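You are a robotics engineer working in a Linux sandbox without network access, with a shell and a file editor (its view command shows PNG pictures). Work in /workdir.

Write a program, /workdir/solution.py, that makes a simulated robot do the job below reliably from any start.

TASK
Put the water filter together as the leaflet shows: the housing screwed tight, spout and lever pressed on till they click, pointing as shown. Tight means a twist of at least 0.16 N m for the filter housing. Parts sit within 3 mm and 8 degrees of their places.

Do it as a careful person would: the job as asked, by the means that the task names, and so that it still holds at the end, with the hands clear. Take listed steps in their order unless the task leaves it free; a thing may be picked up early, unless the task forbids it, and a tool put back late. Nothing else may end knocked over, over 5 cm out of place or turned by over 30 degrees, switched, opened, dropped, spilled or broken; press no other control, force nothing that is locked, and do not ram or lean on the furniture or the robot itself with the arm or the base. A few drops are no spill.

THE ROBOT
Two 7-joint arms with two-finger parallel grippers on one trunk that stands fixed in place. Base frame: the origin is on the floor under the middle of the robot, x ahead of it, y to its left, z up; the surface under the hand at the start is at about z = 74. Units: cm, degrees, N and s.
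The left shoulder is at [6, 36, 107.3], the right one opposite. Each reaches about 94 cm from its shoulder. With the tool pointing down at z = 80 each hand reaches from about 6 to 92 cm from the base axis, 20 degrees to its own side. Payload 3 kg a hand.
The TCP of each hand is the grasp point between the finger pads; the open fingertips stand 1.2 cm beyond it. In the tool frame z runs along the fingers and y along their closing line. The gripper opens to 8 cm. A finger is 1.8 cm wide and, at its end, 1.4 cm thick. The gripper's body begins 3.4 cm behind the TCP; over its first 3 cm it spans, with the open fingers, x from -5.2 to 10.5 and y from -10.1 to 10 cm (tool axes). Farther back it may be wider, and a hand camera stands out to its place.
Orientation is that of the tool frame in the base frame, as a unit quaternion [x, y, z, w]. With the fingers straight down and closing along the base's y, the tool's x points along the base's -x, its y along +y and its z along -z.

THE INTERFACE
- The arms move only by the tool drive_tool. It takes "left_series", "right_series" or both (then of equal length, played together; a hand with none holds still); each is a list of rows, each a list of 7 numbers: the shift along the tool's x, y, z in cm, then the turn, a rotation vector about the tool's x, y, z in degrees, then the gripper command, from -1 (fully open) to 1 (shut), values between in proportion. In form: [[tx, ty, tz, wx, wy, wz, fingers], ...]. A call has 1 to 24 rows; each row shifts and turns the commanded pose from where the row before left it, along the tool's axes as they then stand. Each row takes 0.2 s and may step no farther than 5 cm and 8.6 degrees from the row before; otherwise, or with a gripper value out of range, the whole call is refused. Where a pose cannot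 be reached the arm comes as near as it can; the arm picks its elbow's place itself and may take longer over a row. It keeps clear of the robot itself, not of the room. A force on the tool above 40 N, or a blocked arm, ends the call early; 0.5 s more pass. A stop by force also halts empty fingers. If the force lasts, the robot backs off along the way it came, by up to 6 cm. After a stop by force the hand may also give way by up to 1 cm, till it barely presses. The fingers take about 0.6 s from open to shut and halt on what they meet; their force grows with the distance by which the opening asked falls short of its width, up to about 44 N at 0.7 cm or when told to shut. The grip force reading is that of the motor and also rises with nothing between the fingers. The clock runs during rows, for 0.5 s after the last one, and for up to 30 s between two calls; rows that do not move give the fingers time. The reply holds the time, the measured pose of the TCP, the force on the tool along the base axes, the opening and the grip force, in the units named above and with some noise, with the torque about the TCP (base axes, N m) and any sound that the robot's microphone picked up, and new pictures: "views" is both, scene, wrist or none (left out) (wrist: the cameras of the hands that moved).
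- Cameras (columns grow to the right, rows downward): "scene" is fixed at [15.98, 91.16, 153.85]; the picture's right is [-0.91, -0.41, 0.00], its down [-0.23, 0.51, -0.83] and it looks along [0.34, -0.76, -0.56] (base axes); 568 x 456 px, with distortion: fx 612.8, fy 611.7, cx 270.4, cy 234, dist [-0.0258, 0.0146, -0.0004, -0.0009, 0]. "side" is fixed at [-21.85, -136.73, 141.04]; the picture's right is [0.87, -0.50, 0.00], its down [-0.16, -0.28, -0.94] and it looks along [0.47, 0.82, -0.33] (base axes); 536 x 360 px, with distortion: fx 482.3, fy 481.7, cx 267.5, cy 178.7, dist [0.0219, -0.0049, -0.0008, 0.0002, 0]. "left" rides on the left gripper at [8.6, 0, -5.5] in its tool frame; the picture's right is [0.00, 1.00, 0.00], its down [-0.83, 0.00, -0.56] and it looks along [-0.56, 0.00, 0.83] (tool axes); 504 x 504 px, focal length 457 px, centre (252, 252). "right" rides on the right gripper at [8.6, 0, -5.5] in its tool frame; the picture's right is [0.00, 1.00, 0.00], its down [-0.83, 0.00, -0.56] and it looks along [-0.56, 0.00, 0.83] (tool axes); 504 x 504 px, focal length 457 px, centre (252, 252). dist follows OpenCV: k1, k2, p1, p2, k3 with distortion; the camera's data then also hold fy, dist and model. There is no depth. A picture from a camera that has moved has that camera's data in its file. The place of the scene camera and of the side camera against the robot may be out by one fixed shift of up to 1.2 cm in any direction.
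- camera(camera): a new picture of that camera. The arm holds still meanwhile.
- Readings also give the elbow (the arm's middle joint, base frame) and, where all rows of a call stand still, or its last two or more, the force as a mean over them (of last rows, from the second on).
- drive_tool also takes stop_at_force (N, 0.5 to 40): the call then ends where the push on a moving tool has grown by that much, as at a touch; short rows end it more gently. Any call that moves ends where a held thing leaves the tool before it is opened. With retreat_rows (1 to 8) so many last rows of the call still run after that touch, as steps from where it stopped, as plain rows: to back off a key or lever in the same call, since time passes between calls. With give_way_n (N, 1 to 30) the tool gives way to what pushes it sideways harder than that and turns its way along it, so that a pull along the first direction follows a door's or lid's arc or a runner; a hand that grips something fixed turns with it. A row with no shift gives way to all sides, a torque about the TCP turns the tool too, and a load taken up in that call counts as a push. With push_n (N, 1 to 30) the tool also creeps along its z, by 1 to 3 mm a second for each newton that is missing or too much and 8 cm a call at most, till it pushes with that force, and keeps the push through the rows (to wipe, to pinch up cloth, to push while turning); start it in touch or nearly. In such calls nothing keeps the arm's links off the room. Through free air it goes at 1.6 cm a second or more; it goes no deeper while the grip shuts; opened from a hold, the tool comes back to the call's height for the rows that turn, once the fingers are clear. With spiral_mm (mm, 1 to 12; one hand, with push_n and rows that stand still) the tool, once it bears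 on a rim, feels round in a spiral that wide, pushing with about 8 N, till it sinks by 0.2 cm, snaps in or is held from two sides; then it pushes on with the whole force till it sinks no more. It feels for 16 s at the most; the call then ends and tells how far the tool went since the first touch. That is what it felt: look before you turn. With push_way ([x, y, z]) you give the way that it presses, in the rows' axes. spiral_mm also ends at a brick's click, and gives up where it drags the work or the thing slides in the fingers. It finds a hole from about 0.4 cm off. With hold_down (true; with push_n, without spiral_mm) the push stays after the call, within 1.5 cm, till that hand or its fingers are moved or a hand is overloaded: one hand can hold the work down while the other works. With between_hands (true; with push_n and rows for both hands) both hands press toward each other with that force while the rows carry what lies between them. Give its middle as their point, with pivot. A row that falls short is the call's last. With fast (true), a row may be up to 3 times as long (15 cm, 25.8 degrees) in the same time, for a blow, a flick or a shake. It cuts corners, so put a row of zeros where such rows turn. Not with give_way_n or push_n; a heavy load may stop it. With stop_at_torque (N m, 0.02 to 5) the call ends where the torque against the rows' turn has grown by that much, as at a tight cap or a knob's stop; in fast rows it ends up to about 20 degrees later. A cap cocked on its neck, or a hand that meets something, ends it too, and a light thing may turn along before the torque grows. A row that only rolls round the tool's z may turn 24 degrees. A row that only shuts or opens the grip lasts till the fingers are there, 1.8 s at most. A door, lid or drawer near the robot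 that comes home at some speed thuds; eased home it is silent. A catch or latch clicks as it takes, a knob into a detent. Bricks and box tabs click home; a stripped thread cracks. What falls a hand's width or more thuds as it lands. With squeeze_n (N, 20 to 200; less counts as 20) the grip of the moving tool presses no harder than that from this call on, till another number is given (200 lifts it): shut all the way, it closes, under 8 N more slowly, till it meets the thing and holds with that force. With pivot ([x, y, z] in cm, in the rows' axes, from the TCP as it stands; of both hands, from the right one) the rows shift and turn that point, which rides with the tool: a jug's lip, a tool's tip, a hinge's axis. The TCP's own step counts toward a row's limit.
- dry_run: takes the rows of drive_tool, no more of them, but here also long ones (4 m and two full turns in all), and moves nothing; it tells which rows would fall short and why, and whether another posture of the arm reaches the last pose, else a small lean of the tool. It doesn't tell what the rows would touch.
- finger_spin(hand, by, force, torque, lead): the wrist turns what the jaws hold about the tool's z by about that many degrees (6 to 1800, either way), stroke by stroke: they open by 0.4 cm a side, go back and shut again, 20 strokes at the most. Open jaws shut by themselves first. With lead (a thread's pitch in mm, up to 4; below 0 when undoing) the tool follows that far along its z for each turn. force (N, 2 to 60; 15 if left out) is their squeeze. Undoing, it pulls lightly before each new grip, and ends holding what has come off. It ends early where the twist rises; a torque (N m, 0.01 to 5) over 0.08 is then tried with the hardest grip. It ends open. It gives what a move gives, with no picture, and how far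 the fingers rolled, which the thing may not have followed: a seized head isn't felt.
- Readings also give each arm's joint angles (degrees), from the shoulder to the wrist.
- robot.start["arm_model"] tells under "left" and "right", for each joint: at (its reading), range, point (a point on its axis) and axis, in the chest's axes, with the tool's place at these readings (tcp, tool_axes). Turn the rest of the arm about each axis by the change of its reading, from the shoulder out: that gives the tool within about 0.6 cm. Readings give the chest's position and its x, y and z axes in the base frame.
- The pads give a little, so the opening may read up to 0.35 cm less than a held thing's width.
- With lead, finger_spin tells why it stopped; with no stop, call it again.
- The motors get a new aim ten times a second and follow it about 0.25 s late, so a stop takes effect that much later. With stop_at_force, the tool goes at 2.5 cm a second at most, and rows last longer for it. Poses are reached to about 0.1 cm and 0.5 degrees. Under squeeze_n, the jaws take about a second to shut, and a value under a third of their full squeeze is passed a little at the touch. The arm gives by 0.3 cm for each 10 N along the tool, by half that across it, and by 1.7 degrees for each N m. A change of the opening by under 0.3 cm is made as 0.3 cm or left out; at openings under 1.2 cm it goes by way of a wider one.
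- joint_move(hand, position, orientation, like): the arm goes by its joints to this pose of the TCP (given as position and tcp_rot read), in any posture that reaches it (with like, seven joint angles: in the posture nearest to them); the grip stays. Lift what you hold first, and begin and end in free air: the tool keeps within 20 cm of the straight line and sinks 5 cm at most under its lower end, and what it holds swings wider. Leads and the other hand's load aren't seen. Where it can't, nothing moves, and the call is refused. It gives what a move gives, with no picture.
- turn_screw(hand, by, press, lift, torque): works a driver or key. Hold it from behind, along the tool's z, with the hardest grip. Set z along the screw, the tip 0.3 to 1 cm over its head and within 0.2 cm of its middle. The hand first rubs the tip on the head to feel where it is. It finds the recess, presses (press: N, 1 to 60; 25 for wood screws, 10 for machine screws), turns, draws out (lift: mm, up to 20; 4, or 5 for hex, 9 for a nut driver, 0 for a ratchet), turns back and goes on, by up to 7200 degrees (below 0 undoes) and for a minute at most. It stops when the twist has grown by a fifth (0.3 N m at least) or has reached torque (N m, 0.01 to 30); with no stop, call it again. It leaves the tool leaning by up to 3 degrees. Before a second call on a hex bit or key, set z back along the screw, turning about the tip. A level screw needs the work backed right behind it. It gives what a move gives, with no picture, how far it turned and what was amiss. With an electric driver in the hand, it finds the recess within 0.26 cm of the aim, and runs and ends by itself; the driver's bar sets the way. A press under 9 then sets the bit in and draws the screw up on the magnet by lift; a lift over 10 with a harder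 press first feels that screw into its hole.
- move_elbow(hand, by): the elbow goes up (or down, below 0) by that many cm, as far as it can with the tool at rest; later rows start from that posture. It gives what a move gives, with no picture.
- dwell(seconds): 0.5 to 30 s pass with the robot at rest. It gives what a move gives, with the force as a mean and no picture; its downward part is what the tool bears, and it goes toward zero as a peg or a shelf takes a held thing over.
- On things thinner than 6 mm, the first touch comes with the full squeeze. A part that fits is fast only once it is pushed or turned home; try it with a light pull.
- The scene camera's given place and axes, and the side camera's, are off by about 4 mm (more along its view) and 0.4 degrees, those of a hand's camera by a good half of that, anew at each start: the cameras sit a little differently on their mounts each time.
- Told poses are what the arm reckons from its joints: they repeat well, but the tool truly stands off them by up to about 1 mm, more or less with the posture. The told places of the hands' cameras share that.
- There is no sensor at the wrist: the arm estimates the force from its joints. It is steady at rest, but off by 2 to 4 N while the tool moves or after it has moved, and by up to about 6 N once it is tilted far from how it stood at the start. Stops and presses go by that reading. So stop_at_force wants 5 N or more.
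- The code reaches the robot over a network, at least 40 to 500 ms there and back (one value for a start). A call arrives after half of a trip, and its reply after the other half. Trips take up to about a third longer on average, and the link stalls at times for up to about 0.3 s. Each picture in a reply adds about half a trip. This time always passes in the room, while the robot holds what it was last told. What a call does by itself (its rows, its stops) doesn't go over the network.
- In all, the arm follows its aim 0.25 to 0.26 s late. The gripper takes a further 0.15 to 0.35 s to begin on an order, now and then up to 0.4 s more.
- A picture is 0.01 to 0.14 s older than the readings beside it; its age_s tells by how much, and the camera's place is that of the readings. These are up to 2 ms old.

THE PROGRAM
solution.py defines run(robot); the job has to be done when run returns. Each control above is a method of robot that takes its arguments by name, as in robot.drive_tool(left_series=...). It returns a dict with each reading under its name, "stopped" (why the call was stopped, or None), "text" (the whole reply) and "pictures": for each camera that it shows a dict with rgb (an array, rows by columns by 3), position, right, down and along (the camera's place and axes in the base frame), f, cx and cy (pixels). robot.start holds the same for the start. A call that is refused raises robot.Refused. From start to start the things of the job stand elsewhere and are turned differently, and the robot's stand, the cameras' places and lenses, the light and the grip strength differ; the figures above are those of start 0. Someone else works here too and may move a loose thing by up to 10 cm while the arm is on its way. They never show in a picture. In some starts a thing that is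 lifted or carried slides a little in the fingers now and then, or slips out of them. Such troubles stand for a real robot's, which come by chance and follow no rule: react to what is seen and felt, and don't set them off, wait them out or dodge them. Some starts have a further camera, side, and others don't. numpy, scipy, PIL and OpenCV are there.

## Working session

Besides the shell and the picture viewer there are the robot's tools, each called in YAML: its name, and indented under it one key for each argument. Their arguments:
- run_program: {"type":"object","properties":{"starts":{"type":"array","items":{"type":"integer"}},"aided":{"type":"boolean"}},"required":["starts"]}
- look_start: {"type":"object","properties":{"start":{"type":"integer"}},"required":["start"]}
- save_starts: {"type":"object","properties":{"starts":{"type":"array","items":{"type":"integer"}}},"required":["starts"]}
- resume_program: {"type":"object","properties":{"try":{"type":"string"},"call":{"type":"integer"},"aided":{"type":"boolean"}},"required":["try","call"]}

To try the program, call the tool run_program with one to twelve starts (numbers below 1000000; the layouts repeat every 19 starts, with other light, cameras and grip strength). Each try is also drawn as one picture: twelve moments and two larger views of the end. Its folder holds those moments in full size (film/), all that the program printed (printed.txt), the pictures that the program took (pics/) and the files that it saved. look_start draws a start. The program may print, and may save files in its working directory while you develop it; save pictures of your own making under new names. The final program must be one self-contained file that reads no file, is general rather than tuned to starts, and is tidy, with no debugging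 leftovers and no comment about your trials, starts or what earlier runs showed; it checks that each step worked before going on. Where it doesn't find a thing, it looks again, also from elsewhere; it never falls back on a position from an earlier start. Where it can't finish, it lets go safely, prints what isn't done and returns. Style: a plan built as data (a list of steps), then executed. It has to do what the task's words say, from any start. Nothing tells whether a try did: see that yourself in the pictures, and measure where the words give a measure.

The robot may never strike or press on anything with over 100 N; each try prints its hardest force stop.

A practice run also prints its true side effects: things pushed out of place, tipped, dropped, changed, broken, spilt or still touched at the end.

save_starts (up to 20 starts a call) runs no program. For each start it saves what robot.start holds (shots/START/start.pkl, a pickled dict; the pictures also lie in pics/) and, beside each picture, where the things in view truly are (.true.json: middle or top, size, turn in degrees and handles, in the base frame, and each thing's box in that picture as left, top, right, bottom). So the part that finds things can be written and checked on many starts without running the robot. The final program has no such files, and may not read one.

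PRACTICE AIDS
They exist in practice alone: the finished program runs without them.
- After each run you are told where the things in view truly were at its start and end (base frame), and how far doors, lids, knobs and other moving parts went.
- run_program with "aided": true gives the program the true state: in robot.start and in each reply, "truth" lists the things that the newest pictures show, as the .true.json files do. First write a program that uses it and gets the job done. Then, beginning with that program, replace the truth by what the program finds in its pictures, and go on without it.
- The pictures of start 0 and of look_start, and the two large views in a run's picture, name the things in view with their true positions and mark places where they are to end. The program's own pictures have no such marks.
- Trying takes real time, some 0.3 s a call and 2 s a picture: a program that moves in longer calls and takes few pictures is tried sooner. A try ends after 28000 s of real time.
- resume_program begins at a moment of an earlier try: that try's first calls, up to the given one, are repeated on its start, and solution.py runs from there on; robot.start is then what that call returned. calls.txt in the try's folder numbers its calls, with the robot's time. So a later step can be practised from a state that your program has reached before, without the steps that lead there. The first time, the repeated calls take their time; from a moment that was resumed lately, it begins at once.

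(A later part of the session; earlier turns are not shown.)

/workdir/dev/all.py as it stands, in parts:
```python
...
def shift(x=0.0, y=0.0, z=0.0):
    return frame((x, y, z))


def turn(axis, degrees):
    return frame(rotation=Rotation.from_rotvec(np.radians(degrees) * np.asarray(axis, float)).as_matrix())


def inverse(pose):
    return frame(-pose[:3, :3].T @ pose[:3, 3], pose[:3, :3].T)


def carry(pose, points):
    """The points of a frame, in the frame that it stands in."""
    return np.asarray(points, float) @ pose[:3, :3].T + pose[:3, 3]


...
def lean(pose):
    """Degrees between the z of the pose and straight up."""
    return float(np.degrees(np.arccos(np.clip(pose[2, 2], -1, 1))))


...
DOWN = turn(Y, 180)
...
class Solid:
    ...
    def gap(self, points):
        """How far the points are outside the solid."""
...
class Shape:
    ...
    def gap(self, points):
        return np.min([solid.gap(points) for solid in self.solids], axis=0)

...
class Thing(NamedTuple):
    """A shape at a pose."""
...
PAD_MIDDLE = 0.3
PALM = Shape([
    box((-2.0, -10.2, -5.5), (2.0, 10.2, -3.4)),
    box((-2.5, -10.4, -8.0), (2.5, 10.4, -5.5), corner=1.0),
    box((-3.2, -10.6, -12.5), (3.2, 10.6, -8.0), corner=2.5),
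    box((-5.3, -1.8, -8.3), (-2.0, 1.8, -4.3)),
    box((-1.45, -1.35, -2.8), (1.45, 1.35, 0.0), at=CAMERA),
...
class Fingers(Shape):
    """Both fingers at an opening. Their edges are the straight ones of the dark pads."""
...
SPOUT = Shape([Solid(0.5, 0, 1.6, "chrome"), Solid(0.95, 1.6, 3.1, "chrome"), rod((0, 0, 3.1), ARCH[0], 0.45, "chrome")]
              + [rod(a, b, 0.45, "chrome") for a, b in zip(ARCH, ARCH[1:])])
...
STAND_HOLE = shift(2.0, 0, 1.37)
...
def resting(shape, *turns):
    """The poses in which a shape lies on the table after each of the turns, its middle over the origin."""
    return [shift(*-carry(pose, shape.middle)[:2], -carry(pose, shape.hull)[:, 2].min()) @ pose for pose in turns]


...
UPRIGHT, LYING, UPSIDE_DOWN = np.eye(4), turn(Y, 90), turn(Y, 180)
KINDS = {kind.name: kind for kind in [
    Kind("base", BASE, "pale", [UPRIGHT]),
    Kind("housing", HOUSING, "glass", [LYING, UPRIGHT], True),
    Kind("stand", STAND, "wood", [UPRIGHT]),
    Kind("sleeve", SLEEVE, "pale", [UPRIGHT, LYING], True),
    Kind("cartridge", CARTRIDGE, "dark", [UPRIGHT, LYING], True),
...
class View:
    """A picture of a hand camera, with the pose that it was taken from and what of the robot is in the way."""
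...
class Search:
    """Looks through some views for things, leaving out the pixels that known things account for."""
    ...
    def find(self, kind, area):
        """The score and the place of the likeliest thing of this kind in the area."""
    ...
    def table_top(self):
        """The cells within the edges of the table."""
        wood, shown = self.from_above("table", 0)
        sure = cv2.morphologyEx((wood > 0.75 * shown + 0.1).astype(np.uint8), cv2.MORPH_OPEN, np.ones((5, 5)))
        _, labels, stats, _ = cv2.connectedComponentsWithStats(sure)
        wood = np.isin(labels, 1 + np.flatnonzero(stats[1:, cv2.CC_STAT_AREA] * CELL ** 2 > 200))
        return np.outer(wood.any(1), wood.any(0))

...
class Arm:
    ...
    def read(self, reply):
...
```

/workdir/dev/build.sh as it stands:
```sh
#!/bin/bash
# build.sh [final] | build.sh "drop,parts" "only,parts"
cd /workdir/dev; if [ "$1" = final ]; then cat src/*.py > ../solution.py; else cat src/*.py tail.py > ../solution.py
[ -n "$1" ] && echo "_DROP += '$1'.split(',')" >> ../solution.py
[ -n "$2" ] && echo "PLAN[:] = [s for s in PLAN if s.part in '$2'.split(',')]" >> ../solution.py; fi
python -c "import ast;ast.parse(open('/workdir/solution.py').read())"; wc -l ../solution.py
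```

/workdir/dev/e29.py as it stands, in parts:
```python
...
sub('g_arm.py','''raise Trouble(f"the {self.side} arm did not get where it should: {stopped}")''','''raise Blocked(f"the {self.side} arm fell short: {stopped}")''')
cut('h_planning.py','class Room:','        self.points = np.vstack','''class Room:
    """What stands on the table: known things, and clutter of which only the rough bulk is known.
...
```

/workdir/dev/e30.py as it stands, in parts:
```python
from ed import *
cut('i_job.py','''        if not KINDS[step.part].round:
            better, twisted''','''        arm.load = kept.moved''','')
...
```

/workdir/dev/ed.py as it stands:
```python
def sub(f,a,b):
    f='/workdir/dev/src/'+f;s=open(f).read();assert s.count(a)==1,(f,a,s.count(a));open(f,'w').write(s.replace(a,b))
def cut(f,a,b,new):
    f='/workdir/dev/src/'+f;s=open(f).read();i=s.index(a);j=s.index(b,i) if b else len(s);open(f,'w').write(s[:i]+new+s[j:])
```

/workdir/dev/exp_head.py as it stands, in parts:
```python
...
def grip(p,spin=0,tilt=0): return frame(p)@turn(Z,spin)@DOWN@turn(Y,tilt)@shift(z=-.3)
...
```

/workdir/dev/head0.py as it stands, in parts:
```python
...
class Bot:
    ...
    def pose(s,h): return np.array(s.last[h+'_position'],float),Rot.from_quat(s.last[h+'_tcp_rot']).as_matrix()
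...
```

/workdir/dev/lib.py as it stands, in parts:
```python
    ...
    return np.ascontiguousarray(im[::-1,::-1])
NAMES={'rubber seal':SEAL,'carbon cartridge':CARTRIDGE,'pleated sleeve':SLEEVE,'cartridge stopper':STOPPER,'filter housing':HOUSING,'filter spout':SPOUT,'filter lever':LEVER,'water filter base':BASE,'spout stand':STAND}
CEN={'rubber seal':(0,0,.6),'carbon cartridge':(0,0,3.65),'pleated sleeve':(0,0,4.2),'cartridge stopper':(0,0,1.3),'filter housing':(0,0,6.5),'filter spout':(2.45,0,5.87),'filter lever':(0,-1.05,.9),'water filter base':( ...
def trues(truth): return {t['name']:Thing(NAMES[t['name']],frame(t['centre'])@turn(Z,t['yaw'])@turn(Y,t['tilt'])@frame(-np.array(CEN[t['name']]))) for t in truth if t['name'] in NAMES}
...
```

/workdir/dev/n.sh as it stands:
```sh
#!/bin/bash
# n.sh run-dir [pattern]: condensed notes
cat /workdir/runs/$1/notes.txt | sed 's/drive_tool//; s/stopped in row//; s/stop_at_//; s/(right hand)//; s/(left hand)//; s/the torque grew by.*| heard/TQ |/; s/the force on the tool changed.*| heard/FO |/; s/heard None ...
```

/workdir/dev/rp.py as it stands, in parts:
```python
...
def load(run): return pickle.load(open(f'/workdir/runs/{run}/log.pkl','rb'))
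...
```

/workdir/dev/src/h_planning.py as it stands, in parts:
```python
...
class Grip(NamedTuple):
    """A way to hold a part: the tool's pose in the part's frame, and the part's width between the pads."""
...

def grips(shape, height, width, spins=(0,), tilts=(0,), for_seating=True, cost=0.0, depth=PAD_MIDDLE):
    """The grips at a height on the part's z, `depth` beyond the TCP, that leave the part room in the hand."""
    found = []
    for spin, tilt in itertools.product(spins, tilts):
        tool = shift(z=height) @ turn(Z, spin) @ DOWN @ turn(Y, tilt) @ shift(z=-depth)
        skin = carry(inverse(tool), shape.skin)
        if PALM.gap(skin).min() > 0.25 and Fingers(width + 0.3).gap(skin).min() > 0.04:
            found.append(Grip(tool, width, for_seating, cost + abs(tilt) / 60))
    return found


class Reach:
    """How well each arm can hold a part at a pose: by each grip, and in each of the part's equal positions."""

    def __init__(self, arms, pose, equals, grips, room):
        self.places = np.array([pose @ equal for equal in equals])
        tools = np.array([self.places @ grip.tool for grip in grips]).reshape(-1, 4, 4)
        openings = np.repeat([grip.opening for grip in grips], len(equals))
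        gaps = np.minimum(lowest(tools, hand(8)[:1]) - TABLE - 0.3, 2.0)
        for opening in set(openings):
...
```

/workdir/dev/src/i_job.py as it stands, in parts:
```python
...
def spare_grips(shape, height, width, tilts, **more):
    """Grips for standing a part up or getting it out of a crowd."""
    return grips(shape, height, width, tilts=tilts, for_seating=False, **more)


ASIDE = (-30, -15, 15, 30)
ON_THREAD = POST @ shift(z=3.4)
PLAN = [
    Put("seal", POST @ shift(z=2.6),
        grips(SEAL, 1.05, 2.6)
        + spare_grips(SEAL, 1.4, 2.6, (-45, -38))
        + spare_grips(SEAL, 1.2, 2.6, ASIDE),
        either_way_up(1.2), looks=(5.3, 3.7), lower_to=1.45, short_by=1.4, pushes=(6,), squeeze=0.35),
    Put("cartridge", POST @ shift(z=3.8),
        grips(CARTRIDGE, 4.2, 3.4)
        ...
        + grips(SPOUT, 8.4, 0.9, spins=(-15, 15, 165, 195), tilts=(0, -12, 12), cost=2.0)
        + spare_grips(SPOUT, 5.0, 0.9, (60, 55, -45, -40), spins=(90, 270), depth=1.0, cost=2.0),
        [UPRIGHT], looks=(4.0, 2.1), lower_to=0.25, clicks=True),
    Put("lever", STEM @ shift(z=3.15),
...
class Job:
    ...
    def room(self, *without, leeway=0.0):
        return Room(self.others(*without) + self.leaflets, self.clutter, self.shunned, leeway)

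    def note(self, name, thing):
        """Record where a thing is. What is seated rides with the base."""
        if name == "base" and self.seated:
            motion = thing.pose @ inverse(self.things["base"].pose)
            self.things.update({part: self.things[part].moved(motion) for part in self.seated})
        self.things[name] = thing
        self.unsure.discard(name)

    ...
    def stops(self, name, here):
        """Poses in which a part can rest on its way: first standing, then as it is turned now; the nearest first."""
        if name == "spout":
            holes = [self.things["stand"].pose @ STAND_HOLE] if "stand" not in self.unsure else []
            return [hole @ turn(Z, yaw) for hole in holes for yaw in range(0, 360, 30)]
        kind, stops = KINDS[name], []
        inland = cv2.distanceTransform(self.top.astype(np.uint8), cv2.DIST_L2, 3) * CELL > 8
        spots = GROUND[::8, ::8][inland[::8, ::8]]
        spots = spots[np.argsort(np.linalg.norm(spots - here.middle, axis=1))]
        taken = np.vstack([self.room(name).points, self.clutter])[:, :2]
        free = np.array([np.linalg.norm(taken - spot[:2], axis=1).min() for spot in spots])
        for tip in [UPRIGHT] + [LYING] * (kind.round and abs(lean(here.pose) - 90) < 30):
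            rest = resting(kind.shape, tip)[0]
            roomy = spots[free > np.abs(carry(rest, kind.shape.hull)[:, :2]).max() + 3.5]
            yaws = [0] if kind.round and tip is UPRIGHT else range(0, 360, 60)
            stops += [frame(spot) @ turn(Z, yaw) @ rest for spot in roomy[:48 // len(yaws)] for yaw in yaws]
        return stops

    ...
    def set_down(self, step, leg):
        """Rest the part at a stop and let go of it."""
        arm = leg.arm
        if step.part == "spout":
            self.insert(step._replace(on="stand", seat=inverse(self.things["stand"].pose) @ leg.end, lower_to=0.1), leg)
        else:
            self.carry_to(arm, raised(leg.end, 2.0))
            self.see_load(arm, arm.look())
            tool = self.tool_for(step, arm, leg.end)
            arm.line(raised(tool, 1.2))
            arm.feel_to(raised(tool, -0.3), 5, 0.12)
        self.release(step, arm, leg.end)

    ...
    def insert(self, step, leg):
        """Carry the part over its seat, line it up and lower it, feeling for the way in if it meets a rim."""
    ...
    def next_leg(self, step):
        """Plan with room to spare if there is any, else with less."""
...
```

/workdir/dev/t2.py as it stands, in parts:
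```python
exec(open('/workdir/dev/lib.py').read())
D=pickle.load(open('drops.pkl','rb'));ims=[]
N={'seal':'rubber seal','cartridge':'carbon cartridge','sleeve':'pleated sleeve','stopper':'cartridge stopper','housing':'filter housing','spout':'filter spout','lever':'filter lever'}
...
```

View /workdir/runs/033_start78/film.png

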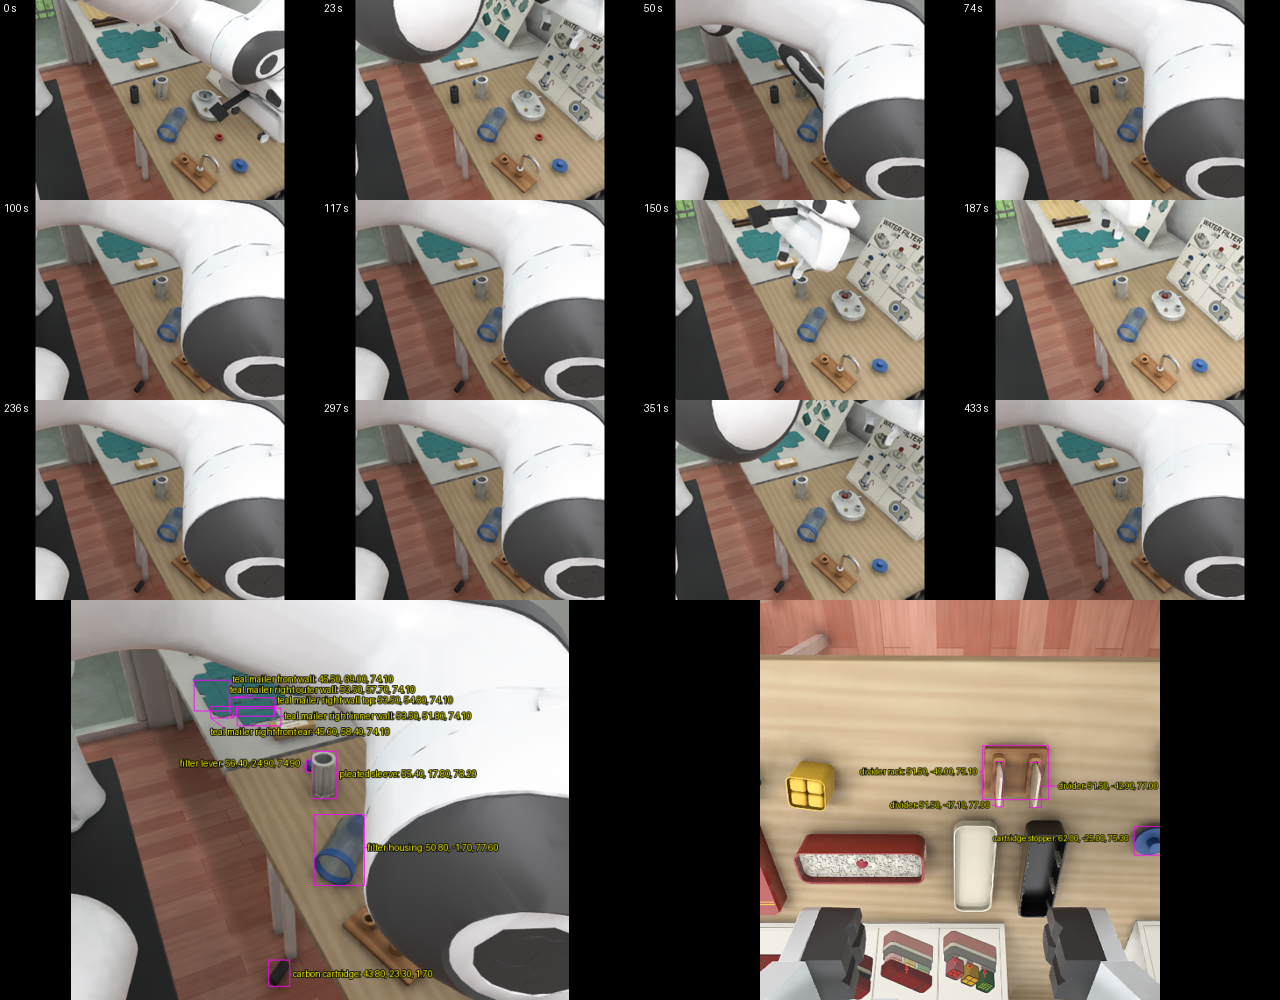

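```bash
cd /workdir/dev && cat > e34.py <<'EOF'
from ed import *
cut('h_planning.py','def grips(shape','class Reach','''def grips(shape, height, width, spins=(0,), tilts=(0,), for_seating=True, cost=0.0, depth=PAD_MIDDLE, axis=UPRIGHT):
    """The grips at a height on the z of the frame `axis`, `depth` beyond the TCP, that leave the part room."""
    found = []
    for spin, tilt in itertools.product(spins, tilts):
        tool = axis @ shift(z=height) @ turn(Z, spin) @ DOWN @ turn(Y, tilt) @ shift(z=-depth)
        skin = carry(inverse(tool), shape.skin)
        if PALM.gap(skin).min() > 0.25 and Fingers(width + 0.3).gap(skin).min() > 0.04:
            found.append(Grip(tool, width, for_seating, cost + abs(tilt) / 60))
    return found


''')
sub('i_job.py','''        + spare_grips(SPOUT, 5.0, 0.9, (60, 55, -45, -40), spins=(90, 270), depth=1.0, cost=2.0),
''','''        + [grip for height in (4.3, 5.6, 7.0) for grip in across_spout(height, (-55, -62, -90, 70, 90))]
        + [grip for bend in (0, 45, 90, 135, 180) for grip in across_spout(0, (-90, -70, 70, 90), on_arch(bend))],
''')
sub('i_job.py','''ASIDE = (''','''def across_spout(height, tilts, axis=UPRIGHT):
    """Grips with the fingertips on the tube of a spout that lies on its side."""
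    return spare_grips(SPOUT, height, 0.9, tilts, spins=(90, 270), depth=0.85, cost=1.0, axis=axis)


def on_arch(bend):
    return shift(2.7, 0, 8.6) @ turn(Y, bend) @ shift(-2.7)


ASIDE = (''')
cut('i_job.py','''        if name == "spout":
            holes''','''        inland =''','''        kind, stops, tips = KINDS[name], [], [UPRIGHT]
        if kind.round and abs(lean(here.pose) - 90) < 30:
            tips.append(LYING)
        if name == "spout":
            holes = [self.things["stand"].pose @ STAND_HOLE] if "stand" not in self.unsure else []
            stops = [hole @ turn(Z, yaw) for hole in holes for yaw in range(0, 360, 30)]
            tips = [tip for tip in kind.tips if tip[2, :3] @ here.pose[2, :3] > 0.5]
''')
sub('i_job.py','''        for tip in [UPRIGHT] + [LYING] * (kind.round and abs(lean(here.pose) - 90) < 30):
''','''        for tip in tips:
''')
sub('i_job.py','''        if step.part == "spout":
            self.insert(''','''        if step.part == "spout" and lean(leg.end) < 10:
            self.insert(''')
EOF
python e34.py && cat > t4.py <<'EOF'
exec(open('/workdir/dev/lib.py').read())
D=pickle.load(open('drops.pkl','rb'))
class R: pass
N={'seal':'rubber seal','cartridge':'carbon cartridge','sleeve':'pleated sleeve','stopper':'cartridge stopper','housing':'filter housing','spout':'filter spout','lever':'filter lever','base':'water filter base','stand':'spout stand'}
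for d in D:
    t=d['truth']['filter spout']
    if t['tilt']<20: continue
    V=[View(dict(rgb=v['rgb'],f=v['f'],cx=v['c'][0]+.5,cy=v['c'][1]+.5),v['pose'],[Thing(Fingers(v['w']),v['aim'])]) for v in d['views']]
    T=trues(d['truth'].values());S=Search(V,[x for k,x in T.items() if k!='filter spout' and d['truth'][k]['tilt']<8])
    s,th=S.find(KINDS['spout'],S.table_top())
    r=R();r.start=pickle.load(open(f'/workdir/shots/0/start.pkl','rb'));J=Job(r);J.survey=lambda *a:None;J.top=S.table_top()
    for n,k in N.items():
        if k in T: J.note(n,T[k])
    J.note('spout',th);st=PLAN[6];t0=time.time();print(len(st.grips),resting(SPOUT,*KINDS['spout'].tips)[0],th.pose)
    for it in range(4):
        try: leg=J.next_leg(st)
        except Trouble as e: print(e);break
        print(round(leg.worth,1),leg.arm.side,leg.to_seat,leg.grip.slack,leg.grip.tool[:3,3],round(lean(leg.start@leg.grip.tool@DOWN)),round(lean(leg.end@leg.grip.tool@DOWN)),leg.end[:3,3],round(lean(leg.end)),round(time.time()-t0));t0=time.time()
        if leg.to_seat: break
        J.note('spout',Thing(SPOUT,leg.end))
EOF
python t4.py
```

```text
41 [[ 1.     0.     0.    -1.267]
 [ 0.     0.    -1.     6.141]
 [ 0.     1.     0.     0.95 ]
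 [ 0.     0.     0.     1.   ]] [[  0.549  -0.261  -0.794  41.774]
 [ -0.829  -0.051  -0.557 -19.908]
 [  0.104   0.964  -0.244  76.738]
 [  0.      0.      0.      1.   ]]
1.5 left False 0.9 [0.    0.751 7.399] 43 62 [ 40.37  -24.214  75.32 ] 0 12
5.1 left True 1.8 [-0.   0.   8.7] 0 0 [62.465  3.381 77.1  ] 0 1
41 [[ 1.     0.     0.    -1.267]
 [ 0.     0.    -1.     6.141]
 [ 0.     1.     0.     0.95 ]
 [ 0.     0.     0.     1.   ]] [[  0.882  -0.057  -0.468  61.801]
 [ -0.471  -0.067  -0.88  -14.611]
 [  0.019   0.996  -0.086  75.19 ]
 [  0.      0.      0.      1.   ]]
2.5 right False 1.8 [0.    0.799 7.291] 25 70 [ 38.113 -20.775  75.32 ] 0 5
5.4 left True 1.8 [-0.   0.   8.7] 0 0 [57.731 -9.828 77.1  ] 0 0
```

```bash
cd /workdir/dev && ./build.sh spout,lever spout,lever
```

```text
1883 ../solution.py
```

run_program:
  starts: [84,85,86,87]
  aided: true

```text
start 84: the program ran to its end; ended at 507 s after 228 calls; force stops 0; side effects: wf spout is still touched; picture: runs/034_start84/film.png
truly, at the start (base frame, cm): water filter base middle [50.4, 17.1, 76.9], turned -176.0 degrees; rubber seal middle [56.1, 31.0, 74.6], turned -94.0 degrees; carbon cartridge middle [45.7, 36.7, 77.6], turned -34.0 degrees; pleated sleeve middle [57.6, 2.1, 78.2], turned -82.0 degrees; cartridge stopper middle [35.8, -8.1, 75.3], turned -52.0 degrees; filter housing middle [57.9, -16.6, 77.6], turned 160.0 degrees; filter spout middle [49.1, -5.5, 81.1], turned -73.0 degrees; filter lever middle [32.1, 15.6, 74.9], turned 2.0 degrees; spout stand middle [47.8, -1.0, 75.3], turned -74.0 degrees; sesame brittle packet middle [48.5, 51.8, 75.3], turned -2.0 degrees; divider middle [41.5, -32.9, 77.0], turned -180.0 degrees; upper tier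 middle [57.5, -30.0, 75.6], turned -180.0 degrees; divider middle [41.5, -37.1, 77.0], turned -180.0 degrees; divider rack middle [41.5, -35.0, 75.1], turned -90.0 degrees; teal mailer right inner wall middle [43.5, 61.8, 74.1], turned to 0.0 degrees (shut 90.0, open 0.0)
truly, at the end (base frame, cm): water filter base middle [50.4, 17.1, 76.9], turned -176.0 degrees; rubber seal middle [56.1, 31.0, 74.6], turned -94.0 degrees; carbon cartridge middle [45.7, 36.7, 77.6], turned -34.0 degrees; pleated sleeve middle [58.5, 2.3, 78.2], turned -83.0 degrees; cartridge stopper middle [35.8, -8.1, 75.3], turned -52.0 degrees; filter housing middle [58.7, -14.2, 77.6], turned 70.0 degrees; filter spout middle [37.7, -54.4, 105.6], turned -82.0 degrees; filter lever middle [32.1, 15.6, 74.9], turned 2.0 degrees; omelette cup middle [42.5, -59.5, 76.1], turned -99.0 degrees; sesame brittle packet middle [48.5, 51.8, 75.3], turned -2.0 degrees; divider middle [41.5, -37.1, 77.0], turned -180.0 degrees; teal mailer right inner wall middle [43.5, 61.8, 74.1], turned to 0.0 degrees (shut 90.0, open 0.0); bean cup middle [42.0, -69.0, 76.1], turned -84.0 degrees; rice tier middle [54.5, -55.0, 76.1], turned -90.0 degrees; teal mailer right wall top middle [43.5, 64.8, 74.1], turned to 0.0 degrees (shut 90.0, open 0.0); divider middle [41.5, -32.9, 77.0], turned -180.0 degrees
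truly, parts that move: teal mailer right inner wall turns from 90 (shut) to 0 (open) degrees: 0 at the start, 0 to 0 on the way, 0 at the end; teal mailer right wall top turns from 90 (shut) to 0 (open) degrees: 0 at the start, 0 to 0 on the way, 0 at the end; teal mailer right front ear turns from 90 (shut) to 0 (open) degrees: -0 at the start, -0 to -0 on the way, -0 at the end; teal mailer right outer wall turns from 90 (shut) to 0 (open) degrees: -0 at the start, -0 to -0 on the way, -0 at the end; teal mailer right back ear turns from 90 (shut) to 0 (open) degrees: 0 at the start, 0 to 0 on the way, 0 at the end; teal mailer front wall turns from 90 (shut) to 0 (open) degrees: 0 at the start, 0 to 0 on the way, 0 at the end
Not done: press the spout on till it clicks: the spout does not go down to its seat
Not done: press the lever on till it clicks
Not done: the spout does not go down to its seat

start 85: the program ran to its end; ended at 421 s after 179 calls; force stops 0; side effects: none; picture: runs/034_start85/film.png
truly, at the start (base frame, cm): water filter base middle [53.9, 7.4, 76.9], turned 10.0 degrees; rubber seal middle [44.1, 21.6, 74.6], turned 122.0 degrees; carbon cartridge middle [33.8, 6.9, 77.6], turned -56.0 degrees; pleated sleeve middle [37.2, 31.5, 78.2], turned 124.0 degrees; cartridge stopper middle [51.6, -21.0, 75.3], turned 65.0 degrees; filter housing middle [46.7, -9.9, 77.6], turned 84.0 degrees; filter spout middle [33.3, -14.6, 81.1], turned -104.0 degrees; filter lever middle [30.3, 16.6, 74.9], turned 174.0 degrees; divider middle [36.5, -37.9, 77.0], turned -180.0 degrees; upper tier middle [52.5, -35.0, 75.6], turned -180.0 degrees; divider middle [36.5, -42.1, 77.0], turned -180.0 degrees; leaflet middle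 [77.6, 11.5, 87.3], turned -92.0 degrees; divider rack middle [36.5, -40.0, 75.1], turned -90.0 degrees; spout stand middle [34.5, -10.0, 75.3], turned -104.0 degrees; inner lid middle [52.5, -44.5, 74.9], turned -180.0 degrees; sesame brittle packet middle [43.5, 46.8, 75.3], turned -2.0 degrees
truly, at the end (base frame, cm): water filter base middle [53.9, 7.4, 76.9], turned 10.0 degrees; rubber seal middle [44.1, 21.6, 74.6], turned 122.0 degrees; carbon cartridge middle [33.8, 6.9, 77.6], turned -56.0 degrees; pleated sleeve middle [37.2, 31.5, 78.2], turned 124.0 degrees; cartridge stopper middle [51.6, -21.0, 75.3], turned 65.0 degrees; filter housing middle [46.7, -9.9, 77.6], turned 84.0 degrees; filter spout middle [61.3, 9.6, 83.0], turned 10.0 degrees; filter lever middle [59.6, -7.4, 74.9], turned -116.0 degrees; divider middle [36.5, -42.1, 77.0], turned -180.0 degrees; sesame brittle packet middle [43.5, 46.8, 75.3], turned -2.0 degrees; divider middle [36.5, -37.9, 77.0], turned -180.0 degrees; teal mailer right inner wall middle [38.5, 56.8, 74.1], turned to 0.0 degrees (shut 90.0, open 0.0); omelette cup middle [37.5, -64.5, 76.1], turned -99.0 degrees; teal mailer right wall top middle [38.5, 59.8, 74.1], turned to 0.0 degrees (shut 90.0, open 0.0); rice tier middle [49.5, -60.0, 76.1], turned -90.0 degrees; divider rack middle [36.5, -40.0, 75.1], turned -90.0 degrees
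truly, parts that move: teal mailer right inner wall turns from 90 (shut) to 0 (open) degrees: 0 at the start, 0 to 0 on the way, 0 at the end; teal mailer right wall top turns from 90 (shut) to 0 (open) degrees: 0 at the start, 0 to 0 on the way, 0 at the end; teal mailer right outer wall turns from 90 (shut) to 0 (open) degrees: -0 at the start, -0 to -0 on the way, -0 at the end; teal mailer right back ear turns from 90 (shut) to 0 (open) degrees: 0 at the start, 0 to 0 on the way, 0 at the end; teal mailer right lid wing turns from 90 (shut) to 0 (open) degrees: 0 at the start, 0 to 0 on the way, 0 at the end; teal mailer back wall turns from 90 (shut) to 0 (open) degrees: -0 at the start, -0 to -0 on the way, -0 at the end
Not done: press the lever on till it clicks: the lever does not go down to its seat

start 86: the program ran to its end; ended at 286 s after 133 calls; force stops 0; side effects: none; picture: runs/034_start86/film.png
truly, at the start (base frame, cm): water filter base middle [60.8, 3.9, 76.9], turned 140.0 degrees; rubber seal middle [58.6, 20.8, 74.6], turned 152.0 degrees; carbon cartridge middle [69.8, 27.0, 77.6], turned 47.0 degrees; pleated sleeve middle [45.0, 11.8, 78.2], turned 9.0 degrees; cartridge stopper middle [68.9, -16.7, 75.3], turned -48.0 degrees; filter housing middle [59.7, -25.9, 77.6], turned -1.0 degrees; filter spout middle [38.6, -13.1, 81.1], turned -88.0 degrees; filter lever middle [44.6, 4.5, 74.9], turned 120.0 degrees; sesame brittle packet middle [53.5, 41.8, 75.3], turned -2.0 degrees; spout stand middle [38.4, -8.4, 75.3], turned -88.0 degrees; teal mailer right inner wall middle [48.5, 51.9, 74.1], turned to 0.0 degrees (shut 90.0, open 0.0); upper tier middle [62.5, -40.0, 75.6], turned -180.0 degrees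; leaflet middle [84.8, -5.7, 87.3], turned -93.0 degrees; divider middle [46.5, -42.9, 77.0], turned -180.0 degrees; teal mailer right wall top middle [48.5, 54.8, 74.1], turned to 0.0 degrees (shut 90.0, open 0.0); divider middle [46.5, -47.1, 77.0], turned -180.0 degrees
truly, at the end (base frame, cm): water filter base middle [60.8, 3.9, 76.9], turned 139.0 degrees; rubber seal middle [58.6, 20.8, 74.6], turned 152.0 degrees; carbon cartridge middle [69.8, 27.0, 77.6], turned 47.0 degrees; pleated sleeve middle [45.0, 11.8, 78.2], turned 9.0 degrees; cartridge stopper middle [68.9, -16.7, 75.3], turned -48.0 degrees; filter housing middle [59.7, -25.9, 77.6], turned -1.0 degrees; filter spout middle [54.4, 8.2, 83.0], turned 139.0 degrees; filter lever middle [60.4, 10.3, 78.0], turned 139.0 degrees; divider middle [46.5, -47.1, 77.0], turned -180.0 degrees; divider middle [46.5, -42.9, 77.0], turned -180.0 degrees; teal mailer right front ear middle [40.6, 58.4, 74.1], turned to -0.0 degrees (shut 90.0, open 0.0); divider rack middle [46.5, -45.0, 75.1], turned -90.0 degrees; teal mailer right inner wall middle [48.5, 51.9, 74.1], turned to 0.0 degrees (shut 90.0, open 0.0); teal mailer right wall top middle [48.5, 54.8, 74.1], turned to 0.0 degrees (shut 90.0, open 0.0); teal mailer right outer wall middle [48.5, 57.8, 74.1], turned to -0.0 degrees (shut 90.0, open 0.0); omelette cup middle [47.5, -69.5, 76.1], turned -99.0 degrees
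truly, parts that move: teal mailer right inner wall turns from 90 (shut) to 0 (open) degrees: 0 at the start, 0 to 0 on the way, 0 at the end; teal mailer right wall top turns from 90 (shut) to 0 (open) degrees: 0 at the start, 0 to 0 on the way, 0 at the end; teal mailer right outer wall turns from 90 (shut) to 0 (open) degrees: -0 at the start, -0 to -0 on the way, -0 at the end; teal mailer right front ear turns from 90 (shut) to 0 (open) degrees: -0 at the start, -0 to -0 on the way, -0 at the end; teal mailer front wall turns from 90 (shut) to 0 (open) degrees: 0 at the start, 0 to 0 on the way, 0 at the end; teal mailer right back ear turns from 90 (shut) to 0 (open) degrees: 0 at the start, 0 to 0 on the way, 0 at the end

start 87: the program ran to its end; ended at 276 s after 143 calls; force stops 0; side effects: none; picture: runs/034_start87/film.png
truly, at the start (base frame, cm): water filter base middle [51.3, -9.8, 76.9], turned 6.0 degrees; rubber seal middle [29.2, 10.9, 74.6], turned -84.0 degrees; carbon cartridge middle [55.7, 22.8, 77.6], turned 20.0 degrees; pleated sleeve middle [36.6, 22.2, 78.2], turned 56.0 degrees; cartridge stopper middle [39.2, 8.5, 75.3], turned 97.0 degrees; filter housing middle [51.1, 10.2, 77.6], turned -89.0 degrees; filter spout middle [50.5, -33.9, 81.1], turned -54.0 degrees; filter lever middle [31.6, -21.2, 74.9], turned -155.0 degrees; spout stand middle [47.7, -30.1, 75.3], turned -54.0 degrees; sesame brittle packet middle [43.5, 36.8, 75.3], turned -2.0 degrees; upper tier middle [52.5, -45.0, 75.6], turned -180.0 degrees; leaflet middle [76.2, 2.5, 87.3], turned -87.0 degrees; divider middle [36.5, -47.9, 77.0], turned -180.0 degrees; inner lid middle [52.5, -54.5, 74.9], turned -180.0 degrees; teal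 mailer right inner wall middle [38.5, 46.8, 74.1], turned to 0.0 degrees (shut 90.0, open 0.0); divider middle [36.5, -52.1, 77.0], turned -180.0 degrees
truly, at the end (base frame, cm): water filter base middle [51.3, -9.8, 76.9], turned 6.0 degrees; rubber seal middle [29.2, 10.9, 74.6], turned -84.0 degrees; carbon cartridge middle [55.7, 22.8, 77.6], turned 20.0 degrees; pleated sleeve middle [36.6, 22.2, 78.2], turned 56.0 degrees; cartridge stopper middle [39.2, 8.5, 75.3], turned 97.0 degrees; filter housing middle [51.1, 10.2, 77.6], turned -89.0 degrees; filter spout middle [52.5, -37.2, 75.0], turned -74.0 degrees; filter lever middle [31.6, -21.2, 74.9], turned -155.0 degrees; divider middle [36.5, -52.1, 77.0], turned -180.0 degrees; divider middle [36.5, -47.9, 77.0], turned -180.0 degrees; divider rack middle [36.5, -50.0, 75.1], turned -90.0 degrees; teal mailer right outer wall middle [38.5, 52.8, 74.1], turned to -0.0 degrees (shut 90.0, open 0.0); teal mailer right wall top middle [38.5, 49.8, 74.1], turned to 0.0 degrees (shut 90.0, open 0.0); teal mailer right inner wall middle [38.5, 46.8, 74.1], turned to 0.0 degrees (shut 90.0, open 0.0); teal mailer right front ear middle [30.6, 53.4, 74.1], turned to -0.0 degrees (shut 90.0, open 0.0); teal mailer right back ear middle [46.4, 53.4, 74.1], turned to 0.0 degrees (shut 90.0, open 0.0)
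truly, parts that move: teal mailer right inner wall turns from 90 (shut) to 0 (open) degrees: 0 at the start, 0 to 0 on the way, 0 at the end; teal mailer right outer wall turns from 90 (shut) to 0 (open) degrees: -0 at the start, -0 to -0 on the way, -0 at the end; teal mailer right wall top turns from 90 (shut) to 0 (open) degrees: 0 at the start, 0 to 0 on the way, 0 at the end; teal mailer right front ear turns from 90 (shut) to 0 (open) degrees: -0 at the start, -0 to -0 on the way, -0 at the end; teal mailer right back ear turns from 90 (shut) to 0 (open) degrees: 0 at the start, 0 to 0 on the way, 0 at the end; teal mailer front wall turns from 90 (shut) to 0 (open) degrees: 0 at the start, 0 to 0 on the way, 0 at the end
Not done: press the spout on till it clicks: the hand met something on its way to the spout
Not done: press the lever on till it clicks
```

```bash
cd /workdir/dev && ./n.sh 034_start87 'TAKE|TROUBLE|FORCED|MOVED|SLID|\*|note spout|load' 190 | head -50; echo; ./n.sh 034_start84 'TAKE|TROUBLE|FORCED|MOVED|SLID|SET_|note spout|load|note stand' 170 | head -70
```

```text
 15   18.8   note spout [ 50.48 -33.75  81.1 ] h-55.9 l3.0 ERR [-0.02  0.15 -0.  ] Y -54.0 tilt 3 sup 0.67 score 1.37
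 15   18.8 TAKE spout right tilt 0 worth 5.8
 22   48.0   note spout [ 50.45 -33.83  81.1 ] h-54.0 l3.0 ERR [-0.05  0.07 -0.  ] Y -54.0 tilt 3 sup 0.47 score 0.87
 24   50.4   load spout [ 50.27 -33.65  83.42] h-54.1 l0.2 ERR [-0.03  0.05  0.02] Y -54.0 tilt 0 sup 1.05 w 0.9 inhand [-0.05  0.01  8.7 ]
 25   50.4 FORCED DROP
 25   50.4   SLID spout [-4.32  8.29 12.18] tilt 93 z 74.8 w 0.0
 25   50.4 TROUBLE in seat a part slipped out of the right hand
 32   61.8   note spout [ 60.99 -26.03  74.74] h50.0 l92.9 ERR [ 0.09  0.07 -0.06] Y 49.0 tilt 93 sup 0.47 score 0.94
 32   61.8 TAKE spout right tilt 70 worth 2.2
 39   84.6   note spout [ 60.74 -26.05  74.73] h48.0 l92.9 ERR [-0.16  0.05 -0.07] Y 49.0 tilt 93 sup 0.34 score 0.54
 41   85.8   load spout [ 60.69 -26.02  76.98] h48.3 l93.5 ERR [-0.11  0.18 -0.02] Y 48.0 tilt 93 sup 1.18 w 0.84 inhand [-5.32  0.01  2.81]
 43   94.1   load spout [ 51.51 -31.37  85.19] h6.0 l0.3 ERR [ 0.01  0.03 -0.21] Y 5.0 tilt 0 sup 1.21 w 0.84 inhand [-5.33  0.02  2.77]
 46   97.2   load spout [ 51.46 -31.72  83.3 ] h6.0 l0.4 ERR [-0.04 -0.02 -0.3 ] Y 5.0 tilt 0 sup 1.21 w 0.84 inhand [-5.33  0.03  2.77]
 48   98.9   load spout [ 51.3  -31.52  83.45] h5.4 l0.2 ERR [ 0.    0.08 -0.25] Y 4.0 tilt 1 sup 1.21 w 0.84 inhand [-5.33  0.03  2.77]
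 50  102.4    *  {'force': 6} |  7 : FO  z 82.27 F [1.2, -0.4, -2.2] T [-0.59, -0.15, 0.09] w 0.84 j7 -21.0 base [51.3, -9.8] 6.0 spout [ -2.3 -20.7   8.4] y-1 t1
 51  104.2   note spout [ 51.5  -31.51  81.23] h5.8 l0.0 ERR [ 0.2   0.09 -2.47] Y 4.0 tilt 1 sup 0.39 score 0.19
 53  107.1   MOVED filter spout [ 0.1 -3.4 -3.1] to [51.7, -35.0, 78.0] tilt 95 dyaw -92.0 hand 11
 53  107.1 TAKE spout left tilt 12 worth 5.4
 54  108.9   MOVED filter spout [ 0.9 -2.3 -3. ] to [52.6, -37.3, 75.0] tilt 89 dyaw 12.0 hand 28
 59  118.5 TROUBLE in take the spout is not where it was
 67  129.5   note spout [ 52.69 -37.25  74.9 ] h-75.8 l86.9 ERR [ 0.09  0.05 -0.1 ] Y -75.0 tilt 89 sup 0.46 score 0.71
 67  129.5 TAKE spout right tilt 70 worth -0.4
 73  147.6    *  {'force': 8} |  11 : FO  z 76.62 F [-0.1, 0.3, 1.1] T [-0.22, -0.05, 0.07] w 1.83 j7 -87.1 base [51.3, -9.8] 6.0 spout [ -1.6 -26.6   1. ] y-81 t89
 73  147.6 TROUBLE in take the hand met something on its way to the spout
 80  155.8   note spout [ 52.73 -37.24  74.9 ] h-75.7 l86.8 ERR [ 0.13  0.06 -0.1 ] Y -75.0 tilt 89 sup 0.68 score 1.31
 80  155.8 TAKE spout right tilt 70 worth -1.4
 86  168.8    *  {'force': 8} |  11 : FO  z 76.64 F [0.9, 0.6, -0.3] T [-0.22, 0.02, -0.16] w 1.83 j7 -87.9 base [51.3, -9.8] 6.0 spout [ -1.6 -26.6   1. ] y-81 t89
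 86  168.8 TROUBLE in take the hand met something on its way to the spout
 93  176.2   note spout [ 52.71 -37.24  74.89] h-75.4 l86.8 ERR [ 0.11  0.06 -0.11] Y -75.0 tilt 89 sup 0.67 score 1.31
 93  176.2 TAKE spout right tilt 55 worth -1.9
 99  192.5    *  {'force': 8} |  11 : FO  z 76.44 F [-0.4, 2.3, 0.3] T [-0.37, -0.19, -0.31] w 1.83 j7 -200.8 base [51.3, -9.8] 6.0 spout [ -1.6 -26.6   1. ] y-81 t89
 99  192.5 TROUBLE in take the hand met something on its way to the spout
106  202.7   note spout [ 52.74 -37.25  74.89] h-75.5 l86.8 ERR [ 0.14  0.05 -0.11] Y -75.0 tilt 89 sup 0.67 score 1.30
106  202.7 TAKE spout right tilt 70 worth -2.4
112  214.8    *  {'force': 8} |  11 : FO  z 76.62 F [0.5, 2.2, -0.3] T [-0.3, 0.06, -0.03] w 1.83 j7 -87.8 base [51.3, -9.8] 6.0 spout [ -1.6 -26.6   1. ] y-81 t89
112  214.8 TROUBLE in take the hand met something on its way to the spout
119  223.0   note spout [ 52.73 -37.24  74.88] h-75.5 l86.8 ERR [ 0.13  0.06 -0.12] Y -75.0 tilt 89 sup 0.68 score 1.30
119  223.0 TAKE spout right tilt 55 worth -2.9
125  240.2    *  {'force': 8} |  11 : FO  z 76.57 F [0.5, 2.0, 0.8] T [-0.31, 0.14, -0.25] w 1.83 j7 -209.1 base [51.3, -9.8] 6.0 spout [ -1.7 -26.5   1. ] y-80 t89
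125  240.2 TROUBLE in take the hand met something on its way to the spout
132  250.9   note spout [ 52.71 -37.07  74.88] h-74.5 l86.8 ERR [ 0.21  0.13 -0.12] Y -74.0 tilt 89 sup 0.67 score 1.29
132  250.9 TAKE spout right tilt 55 worth -3.2
138  268.0    *  {'force': 8} |  11 : FO  z 76.69 F [0.5, 1.8, 1.7] T [-0.48, -0.15, -0.22] w 1.83 j7 -201.5 base [51.3, -9.8] 6.0 spout [ -1.7 -26.5   1. ] y-80 t89
138  268.0 TROUBLE in take the hand met something on its way to the spout
138  268.0 TROUBLE in do the hand met something on its way to the spout

 15   19.6   note stand [47.92 -1.07 75.35] h-73.5 l0.0 sup 0.40 score 1.20
 15   19.6   note spout [49.26 -5.42 81.1 ] h-72.8 l3.0 ERR [0.16 0.08 0.  ] Y -73.0 tilt 3 sup 0.67 score 1.35
 15   19.6 TAKE spout left tilt 0 worth 5.3
 23   54.3   note spout [49.16 -5.46 81.1 ] h-73.8 l3.0 ERR [0.06 0.04 0.  ] Y -73.0 tilt 3 sup 0.50 score 1.08
 25   57.0   load spout [49.02 -5.2  83.51] h-73.7 l0.1 ERR [ 0.02 -0.    0.11] Y -74.0 tilt 0 sup 0.78 w 0.9 inhand [0.03 0.   8.7 ]
 25   57.0   note stand [47.86 -1.24 75.35] h-73.5 l0.0 ERR [ 0.06 -0.24  0.05] Y -74.0 tilt 0 sup 0.23 score 0.96
 26   57.0 FORCED DROP
 26   57.0   SLID spout [-5.95 -1.96 12.16] tilt 93 z 74.8 w 0.0
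 26   57.0   MOVED filter housing [0.8 2.2 0. ] to [58.7, -14.4, 77.6] tilt 90 dyaw -90.0 hand 22
 26   57.0 TROUBLE in seat a part slipped out of the left hand
 34   71.8   note stand [47.96 -1.13 75.35] h-73.5 l0.0 ERR [ 0.16 -0.13  0.05] Y -74.0 tilt 0 sup 0.63 score 1.54
 34   71.8   note spout [46.22 -8.54 74.74] h8.4 l94.1 ERR [ 0.12  0.16 -0.06] Y 7.0 tilt 93 sup 0.39 score 0.89
 34   71.8 TAKE spout right tilt 70 worth 0.3
 41   96.9   note spout [46.14 -8.79 74.74] h7.6 l94.1 ERR [ 0.04 -0.09 -0.06] Y 7.0 tilt 93 sup 0.28 score 0.45
 43   98.2   load spout [46.18 -8.89 76.89] h7.7 l93.2 ERR [ 0.08 -0.19 -0.11] Y 8.0 tilt 94 sup 0.95 w 0.83 inhand [-3.95 -0.    2.37]
 43   98.2 SET_DOWN
 46  107.8   note stand [47.79 -0.88 75.35] h-74.3 l0.0 ERR [-0.01  0.12  0.05] Y -74.0 tilt 0 sup 0.49 score 0.24
 46  107.8   load spout [49.26 -0.67 84.35] h76.0 l3.1 ERR [ 0.16 -0.07 -0.85] Y 79.0 tilt 1 sup 1.35 w 0.83 inhand [-4.89 -0.    2.45]
 49  110.7   note stand [47.72 -0.89 75.35] h-73.7 l0.0 ERR [-0.08  0.11  0.05] Y -74.0 tilt 0 sup 0.53 score 0.58
 49  110.7   load spout [48.87 -0.45 83.3 ] h75.4 l0.4 ERR [ 0.17 -0.05 -0.8 ] Y 79.0 tilt 2 sup 1.32 w 0.83 inhand [-4.91  0.01  2.43]
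 51  115.3   note spout [49.1  -0.67 81.24] h76.5 l0.0 ERR [ 0.4  -0.27 -2.86] Y 79.0 tilt 2 sup 0.35 score 0.33
 53  118.2   MOVED filter spout [ 0.1 -0.5  3. ] to [48.8, -0.7, 84.1] tilt 9 dyaw 5.0 hand 5
 53  118.2 TAKE spout right tilt 0 worth 5.4
 54  119.9   MOVED filter spout [ 6.9 -2.2 -9.3] to [55.7, -2.9, 74.8] tilt 86 dyaw -105.0 hand 29
 58  125.1 TROUBLE in take the spout is not where it was
 65  133.1   note stand [47.93 -1.03 75.34] h-73.5 l0.0 ERR [ 0.13 -0.03  0.04] Y -74.0 tilt 0 sup 0.64 score 1.55
 65  133.1   note spout [56.01 -2.66 74.66] h-13.4 l91.2 ERR [ 0.31  0.24 -0.14] Y -17.0 tilt 86 sup 0.41 score 0.76
 65  133.1 TAKE spout left tilt 62 worth 2.9
 73  156.6   note spout [56.11 -2.81 74.66] h-16.4 l91.2 ERR [ 0.41  0.09 -0.14] Y -17.0 tilt 86 sup 0.34 score 0.73
 75  157.8   load spout [56.07 -2.91 76.84] h-18.1 l90.8 ERR [-0.03 -0.01 -0.16] Y -16.0 tilt 90 sup 1.22 w 0.83 inhand [4.79 0.17 3.63]
 75  157.8 SET_DOWN
 77  163.9   load spout [ 44.11 -19.13  74.49] h-0.9 l84.4 ERR [ 0.01 -0.33 -2.51] Y 1.0 tilt 89 sup 1.25 w 0.83 inhand [3.07 0.14 6.08]
 79  168.7   note spout [ 44.18 -18.73  74.95] h0.0 l90.0 ERR [ 0.08  0.07 -2.05] Y 1.0 tilt 89 sup 0.48 score 1.25
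 80  169.9   MOVED filter spout [ 0.2  0.3 -2.5] to [44.4, -18.2, 74.8] tilt 93 dyaw 1.0 hand 4
 81  171.6 TAKE spout left tilt 70 worth 0.4
 89  190.6   note spout [ 44.42 -18.29  74.96] h2.5 l90.1 ERR [ 0.02 -0.09  0.16] Y 3.0 tilt 93 sup 0.26 score 0.39
 91  191.8   load spout [ 44.39 -18.22  77.08] h2.9 l88.7 ERR [ 0.09 -0.02  0.08] Y 2.0 tilt 93 sup 1.16 w 0.8 inhand [-6.48  0.07  3.44]
 91  191.8 SET_DOWN
 94  204.1   note stand [47.86 -1.27 75.34] h-74.9 l0.0 ERR [ 0.06 -0.27  0.04] Y -74.0 tilt 0 sup 0.48 score 0.25
 94  204.1   load spout [46.82 -1.14 84.97] h137.0 l2.7 ERR [ 0.12  0.16 -0.23] Y 136.0 tilt 5 sup 1.31 w 0.8 inhand [-6.68  0.11  3.51]
 97  207.4   note stand [47.91 -1.28 75.34] h-74.4 l0.0 ERR [ 0.11 -0.28  0.04] Y -74.0 tilt 0 sup 0.50 score 0.29
 97  207.4   load spout [46.67 -1.42 83.3 ] h135.2 l0.2 ERR [ 0.17  0.08 -0.2 ] Y 135.0 tilt 2 sup 1.29 w 0.8 inhand [-6.69  0.11  3.51]
101  229.8 TROUBLE in set_down the spout does not go down to its seat
102  231.1 SET_DOWN
104  234.0   note stand [48.   -1.6  75.34] h-74.3 l0.0 ERR [ 0.1  -0.3   0.04] Y -74.0 tilt 0 sup 0.47 score 0.33
104  234.0   load spout [46.67 -1.58 85.09] h136.3 l2.8 ERR [ 0.27  0.32 -0.21] Y 141.0 tilt 6 sup 1.33 w 0.8 inhand [-6.65  0.09  3.29]
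107  237.4   note stand [47.98 -1.62 75.34] h-74.3 l0.0 ERR [ 0.08 -0.32  0.04] Y -74.0 tilt 0 sup 0.44 score 0.30
107  237.4   load spout [46.81 -1.82 83.32] h135.8 l0.4 ERR [ 0.31  0.28 -0.28] Y 140.0 tilt 4 sup 1.34 w 0.8 inhand [-6.65  0.08  3.28]
111  260.1   SLID spout [ 0.22  0.09 -0.52] tilt 4 z 82.6 w 0.8
111  260.1 TROUBLE in set_down the spout does not go down to its seat
112  261.3 SET_DOWN
114  264.2   note stand [48.12 -1.82 75.34] h-74.0 l0.0 ERR [ 0.12 -0.32  0.04] Y -74.0 tilt 0 sup 0.43 score 0.21
114  264.2   load spout [46.99 -1.65 83.82] h136.1 l4.3 ERR [ 0.59  0.75 -1.58] Y 149.0 tilt 4 sup 1.19 w 0.8 inhand [-7.86 -0.01  3.42]
117  266.8   note stand [48.14 -1.73 75.34] h-73.9 l0.0 ERR [ 0.14 -0.23  0.04] Y -74.0 tilt 0 sup 0.44 score 0.23
117  266.8   load spout [46.82 -2.05 83.41] h136.2 l0.2 ERR [ 0.72  0.85 -1.59] Y 150.0 tilt 0 sup 1.18 w 0.8 inhand [-7.85 -0.03  3.42]
119  268.5   note stand [48.17 -1.75 75.34] h-73.7 l0.0 ERR [ 0.17 -0.25  0.04] Y -74.0 tilt 0 sup 0.44 score 0.20
119  268.5   load spout [46.99 -1.96 83.25] h136.0 l0.1 ERR [ 0.79  0.84 -1.55] Y 149.0 tilt 0 sup 1.17 w 0.8 inhand [-7.85 -0.03  3.42]
121  273.0   note spout [46.77 -1.83 81.23] h135.7 l0.0 ERR [ 0.57  0.97 -3.57] Y 149.0 tilt 0 sup 0.45 score 0.20
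123  275.7   MOVED filter spout [ 0.1 -0.2  5. ] to [45.8, -2.5, 87.2] tilt 22 dyaw 2.0 hand 5
123  275.7 TAKE spout right tilt 0 worth 5.8
124  277.6   MOVED filter spout [ 0.   0.1 12.4] to [45.8, -2.4, 99.6] tilt 23 dyaw -1.0 hand 5
125  282.9   MOVED filter spout [ 14.4  19.4 -23.3] to [60.2, 17.0, 76.3] tilt 95 dyaw 47.0 hand 52
129  287.7 TROUBLE in take the spout is not where it was
136  296.9   note stand [48.14 -1.66 75.34] h-73.6 l0.0 ERR [ 0.14 -0.16  0.04] Y -74.0 tilt 0 sup 0.62 score 1.53
136  296.9   note spout [59.24 15.97 76.31] h-149.0 l79.8 ERR [-0.96 -1.03  0.01] Y -166.0 tilt 95 sup 0.44 score 0.70
136  296.9 TAKE spout left tilt 70 worth 0.7
144  319.2   MOVED filter spout [1.6 0.5 0.8] to [61.8, 17.5, 77.1] tilt 95 dyaw -28.0 hand 2
144  319.2 TROUBLE in take the fingers closed to 0.0 cm, not on the spout
145  321.0   MOVED filter spout [-1.9 -0.6 -0.8] to [59.9, 16.9, 76.3] tilt 95 dyaw 23.0 hand 3
151  328.9   note stand [48.12 -1.79 75.34] h-73.7 l0.0 ERR [ 0.12 -0.29  0.04] Y -74.0 tilt 0 sup 0.65 score 1.56
```

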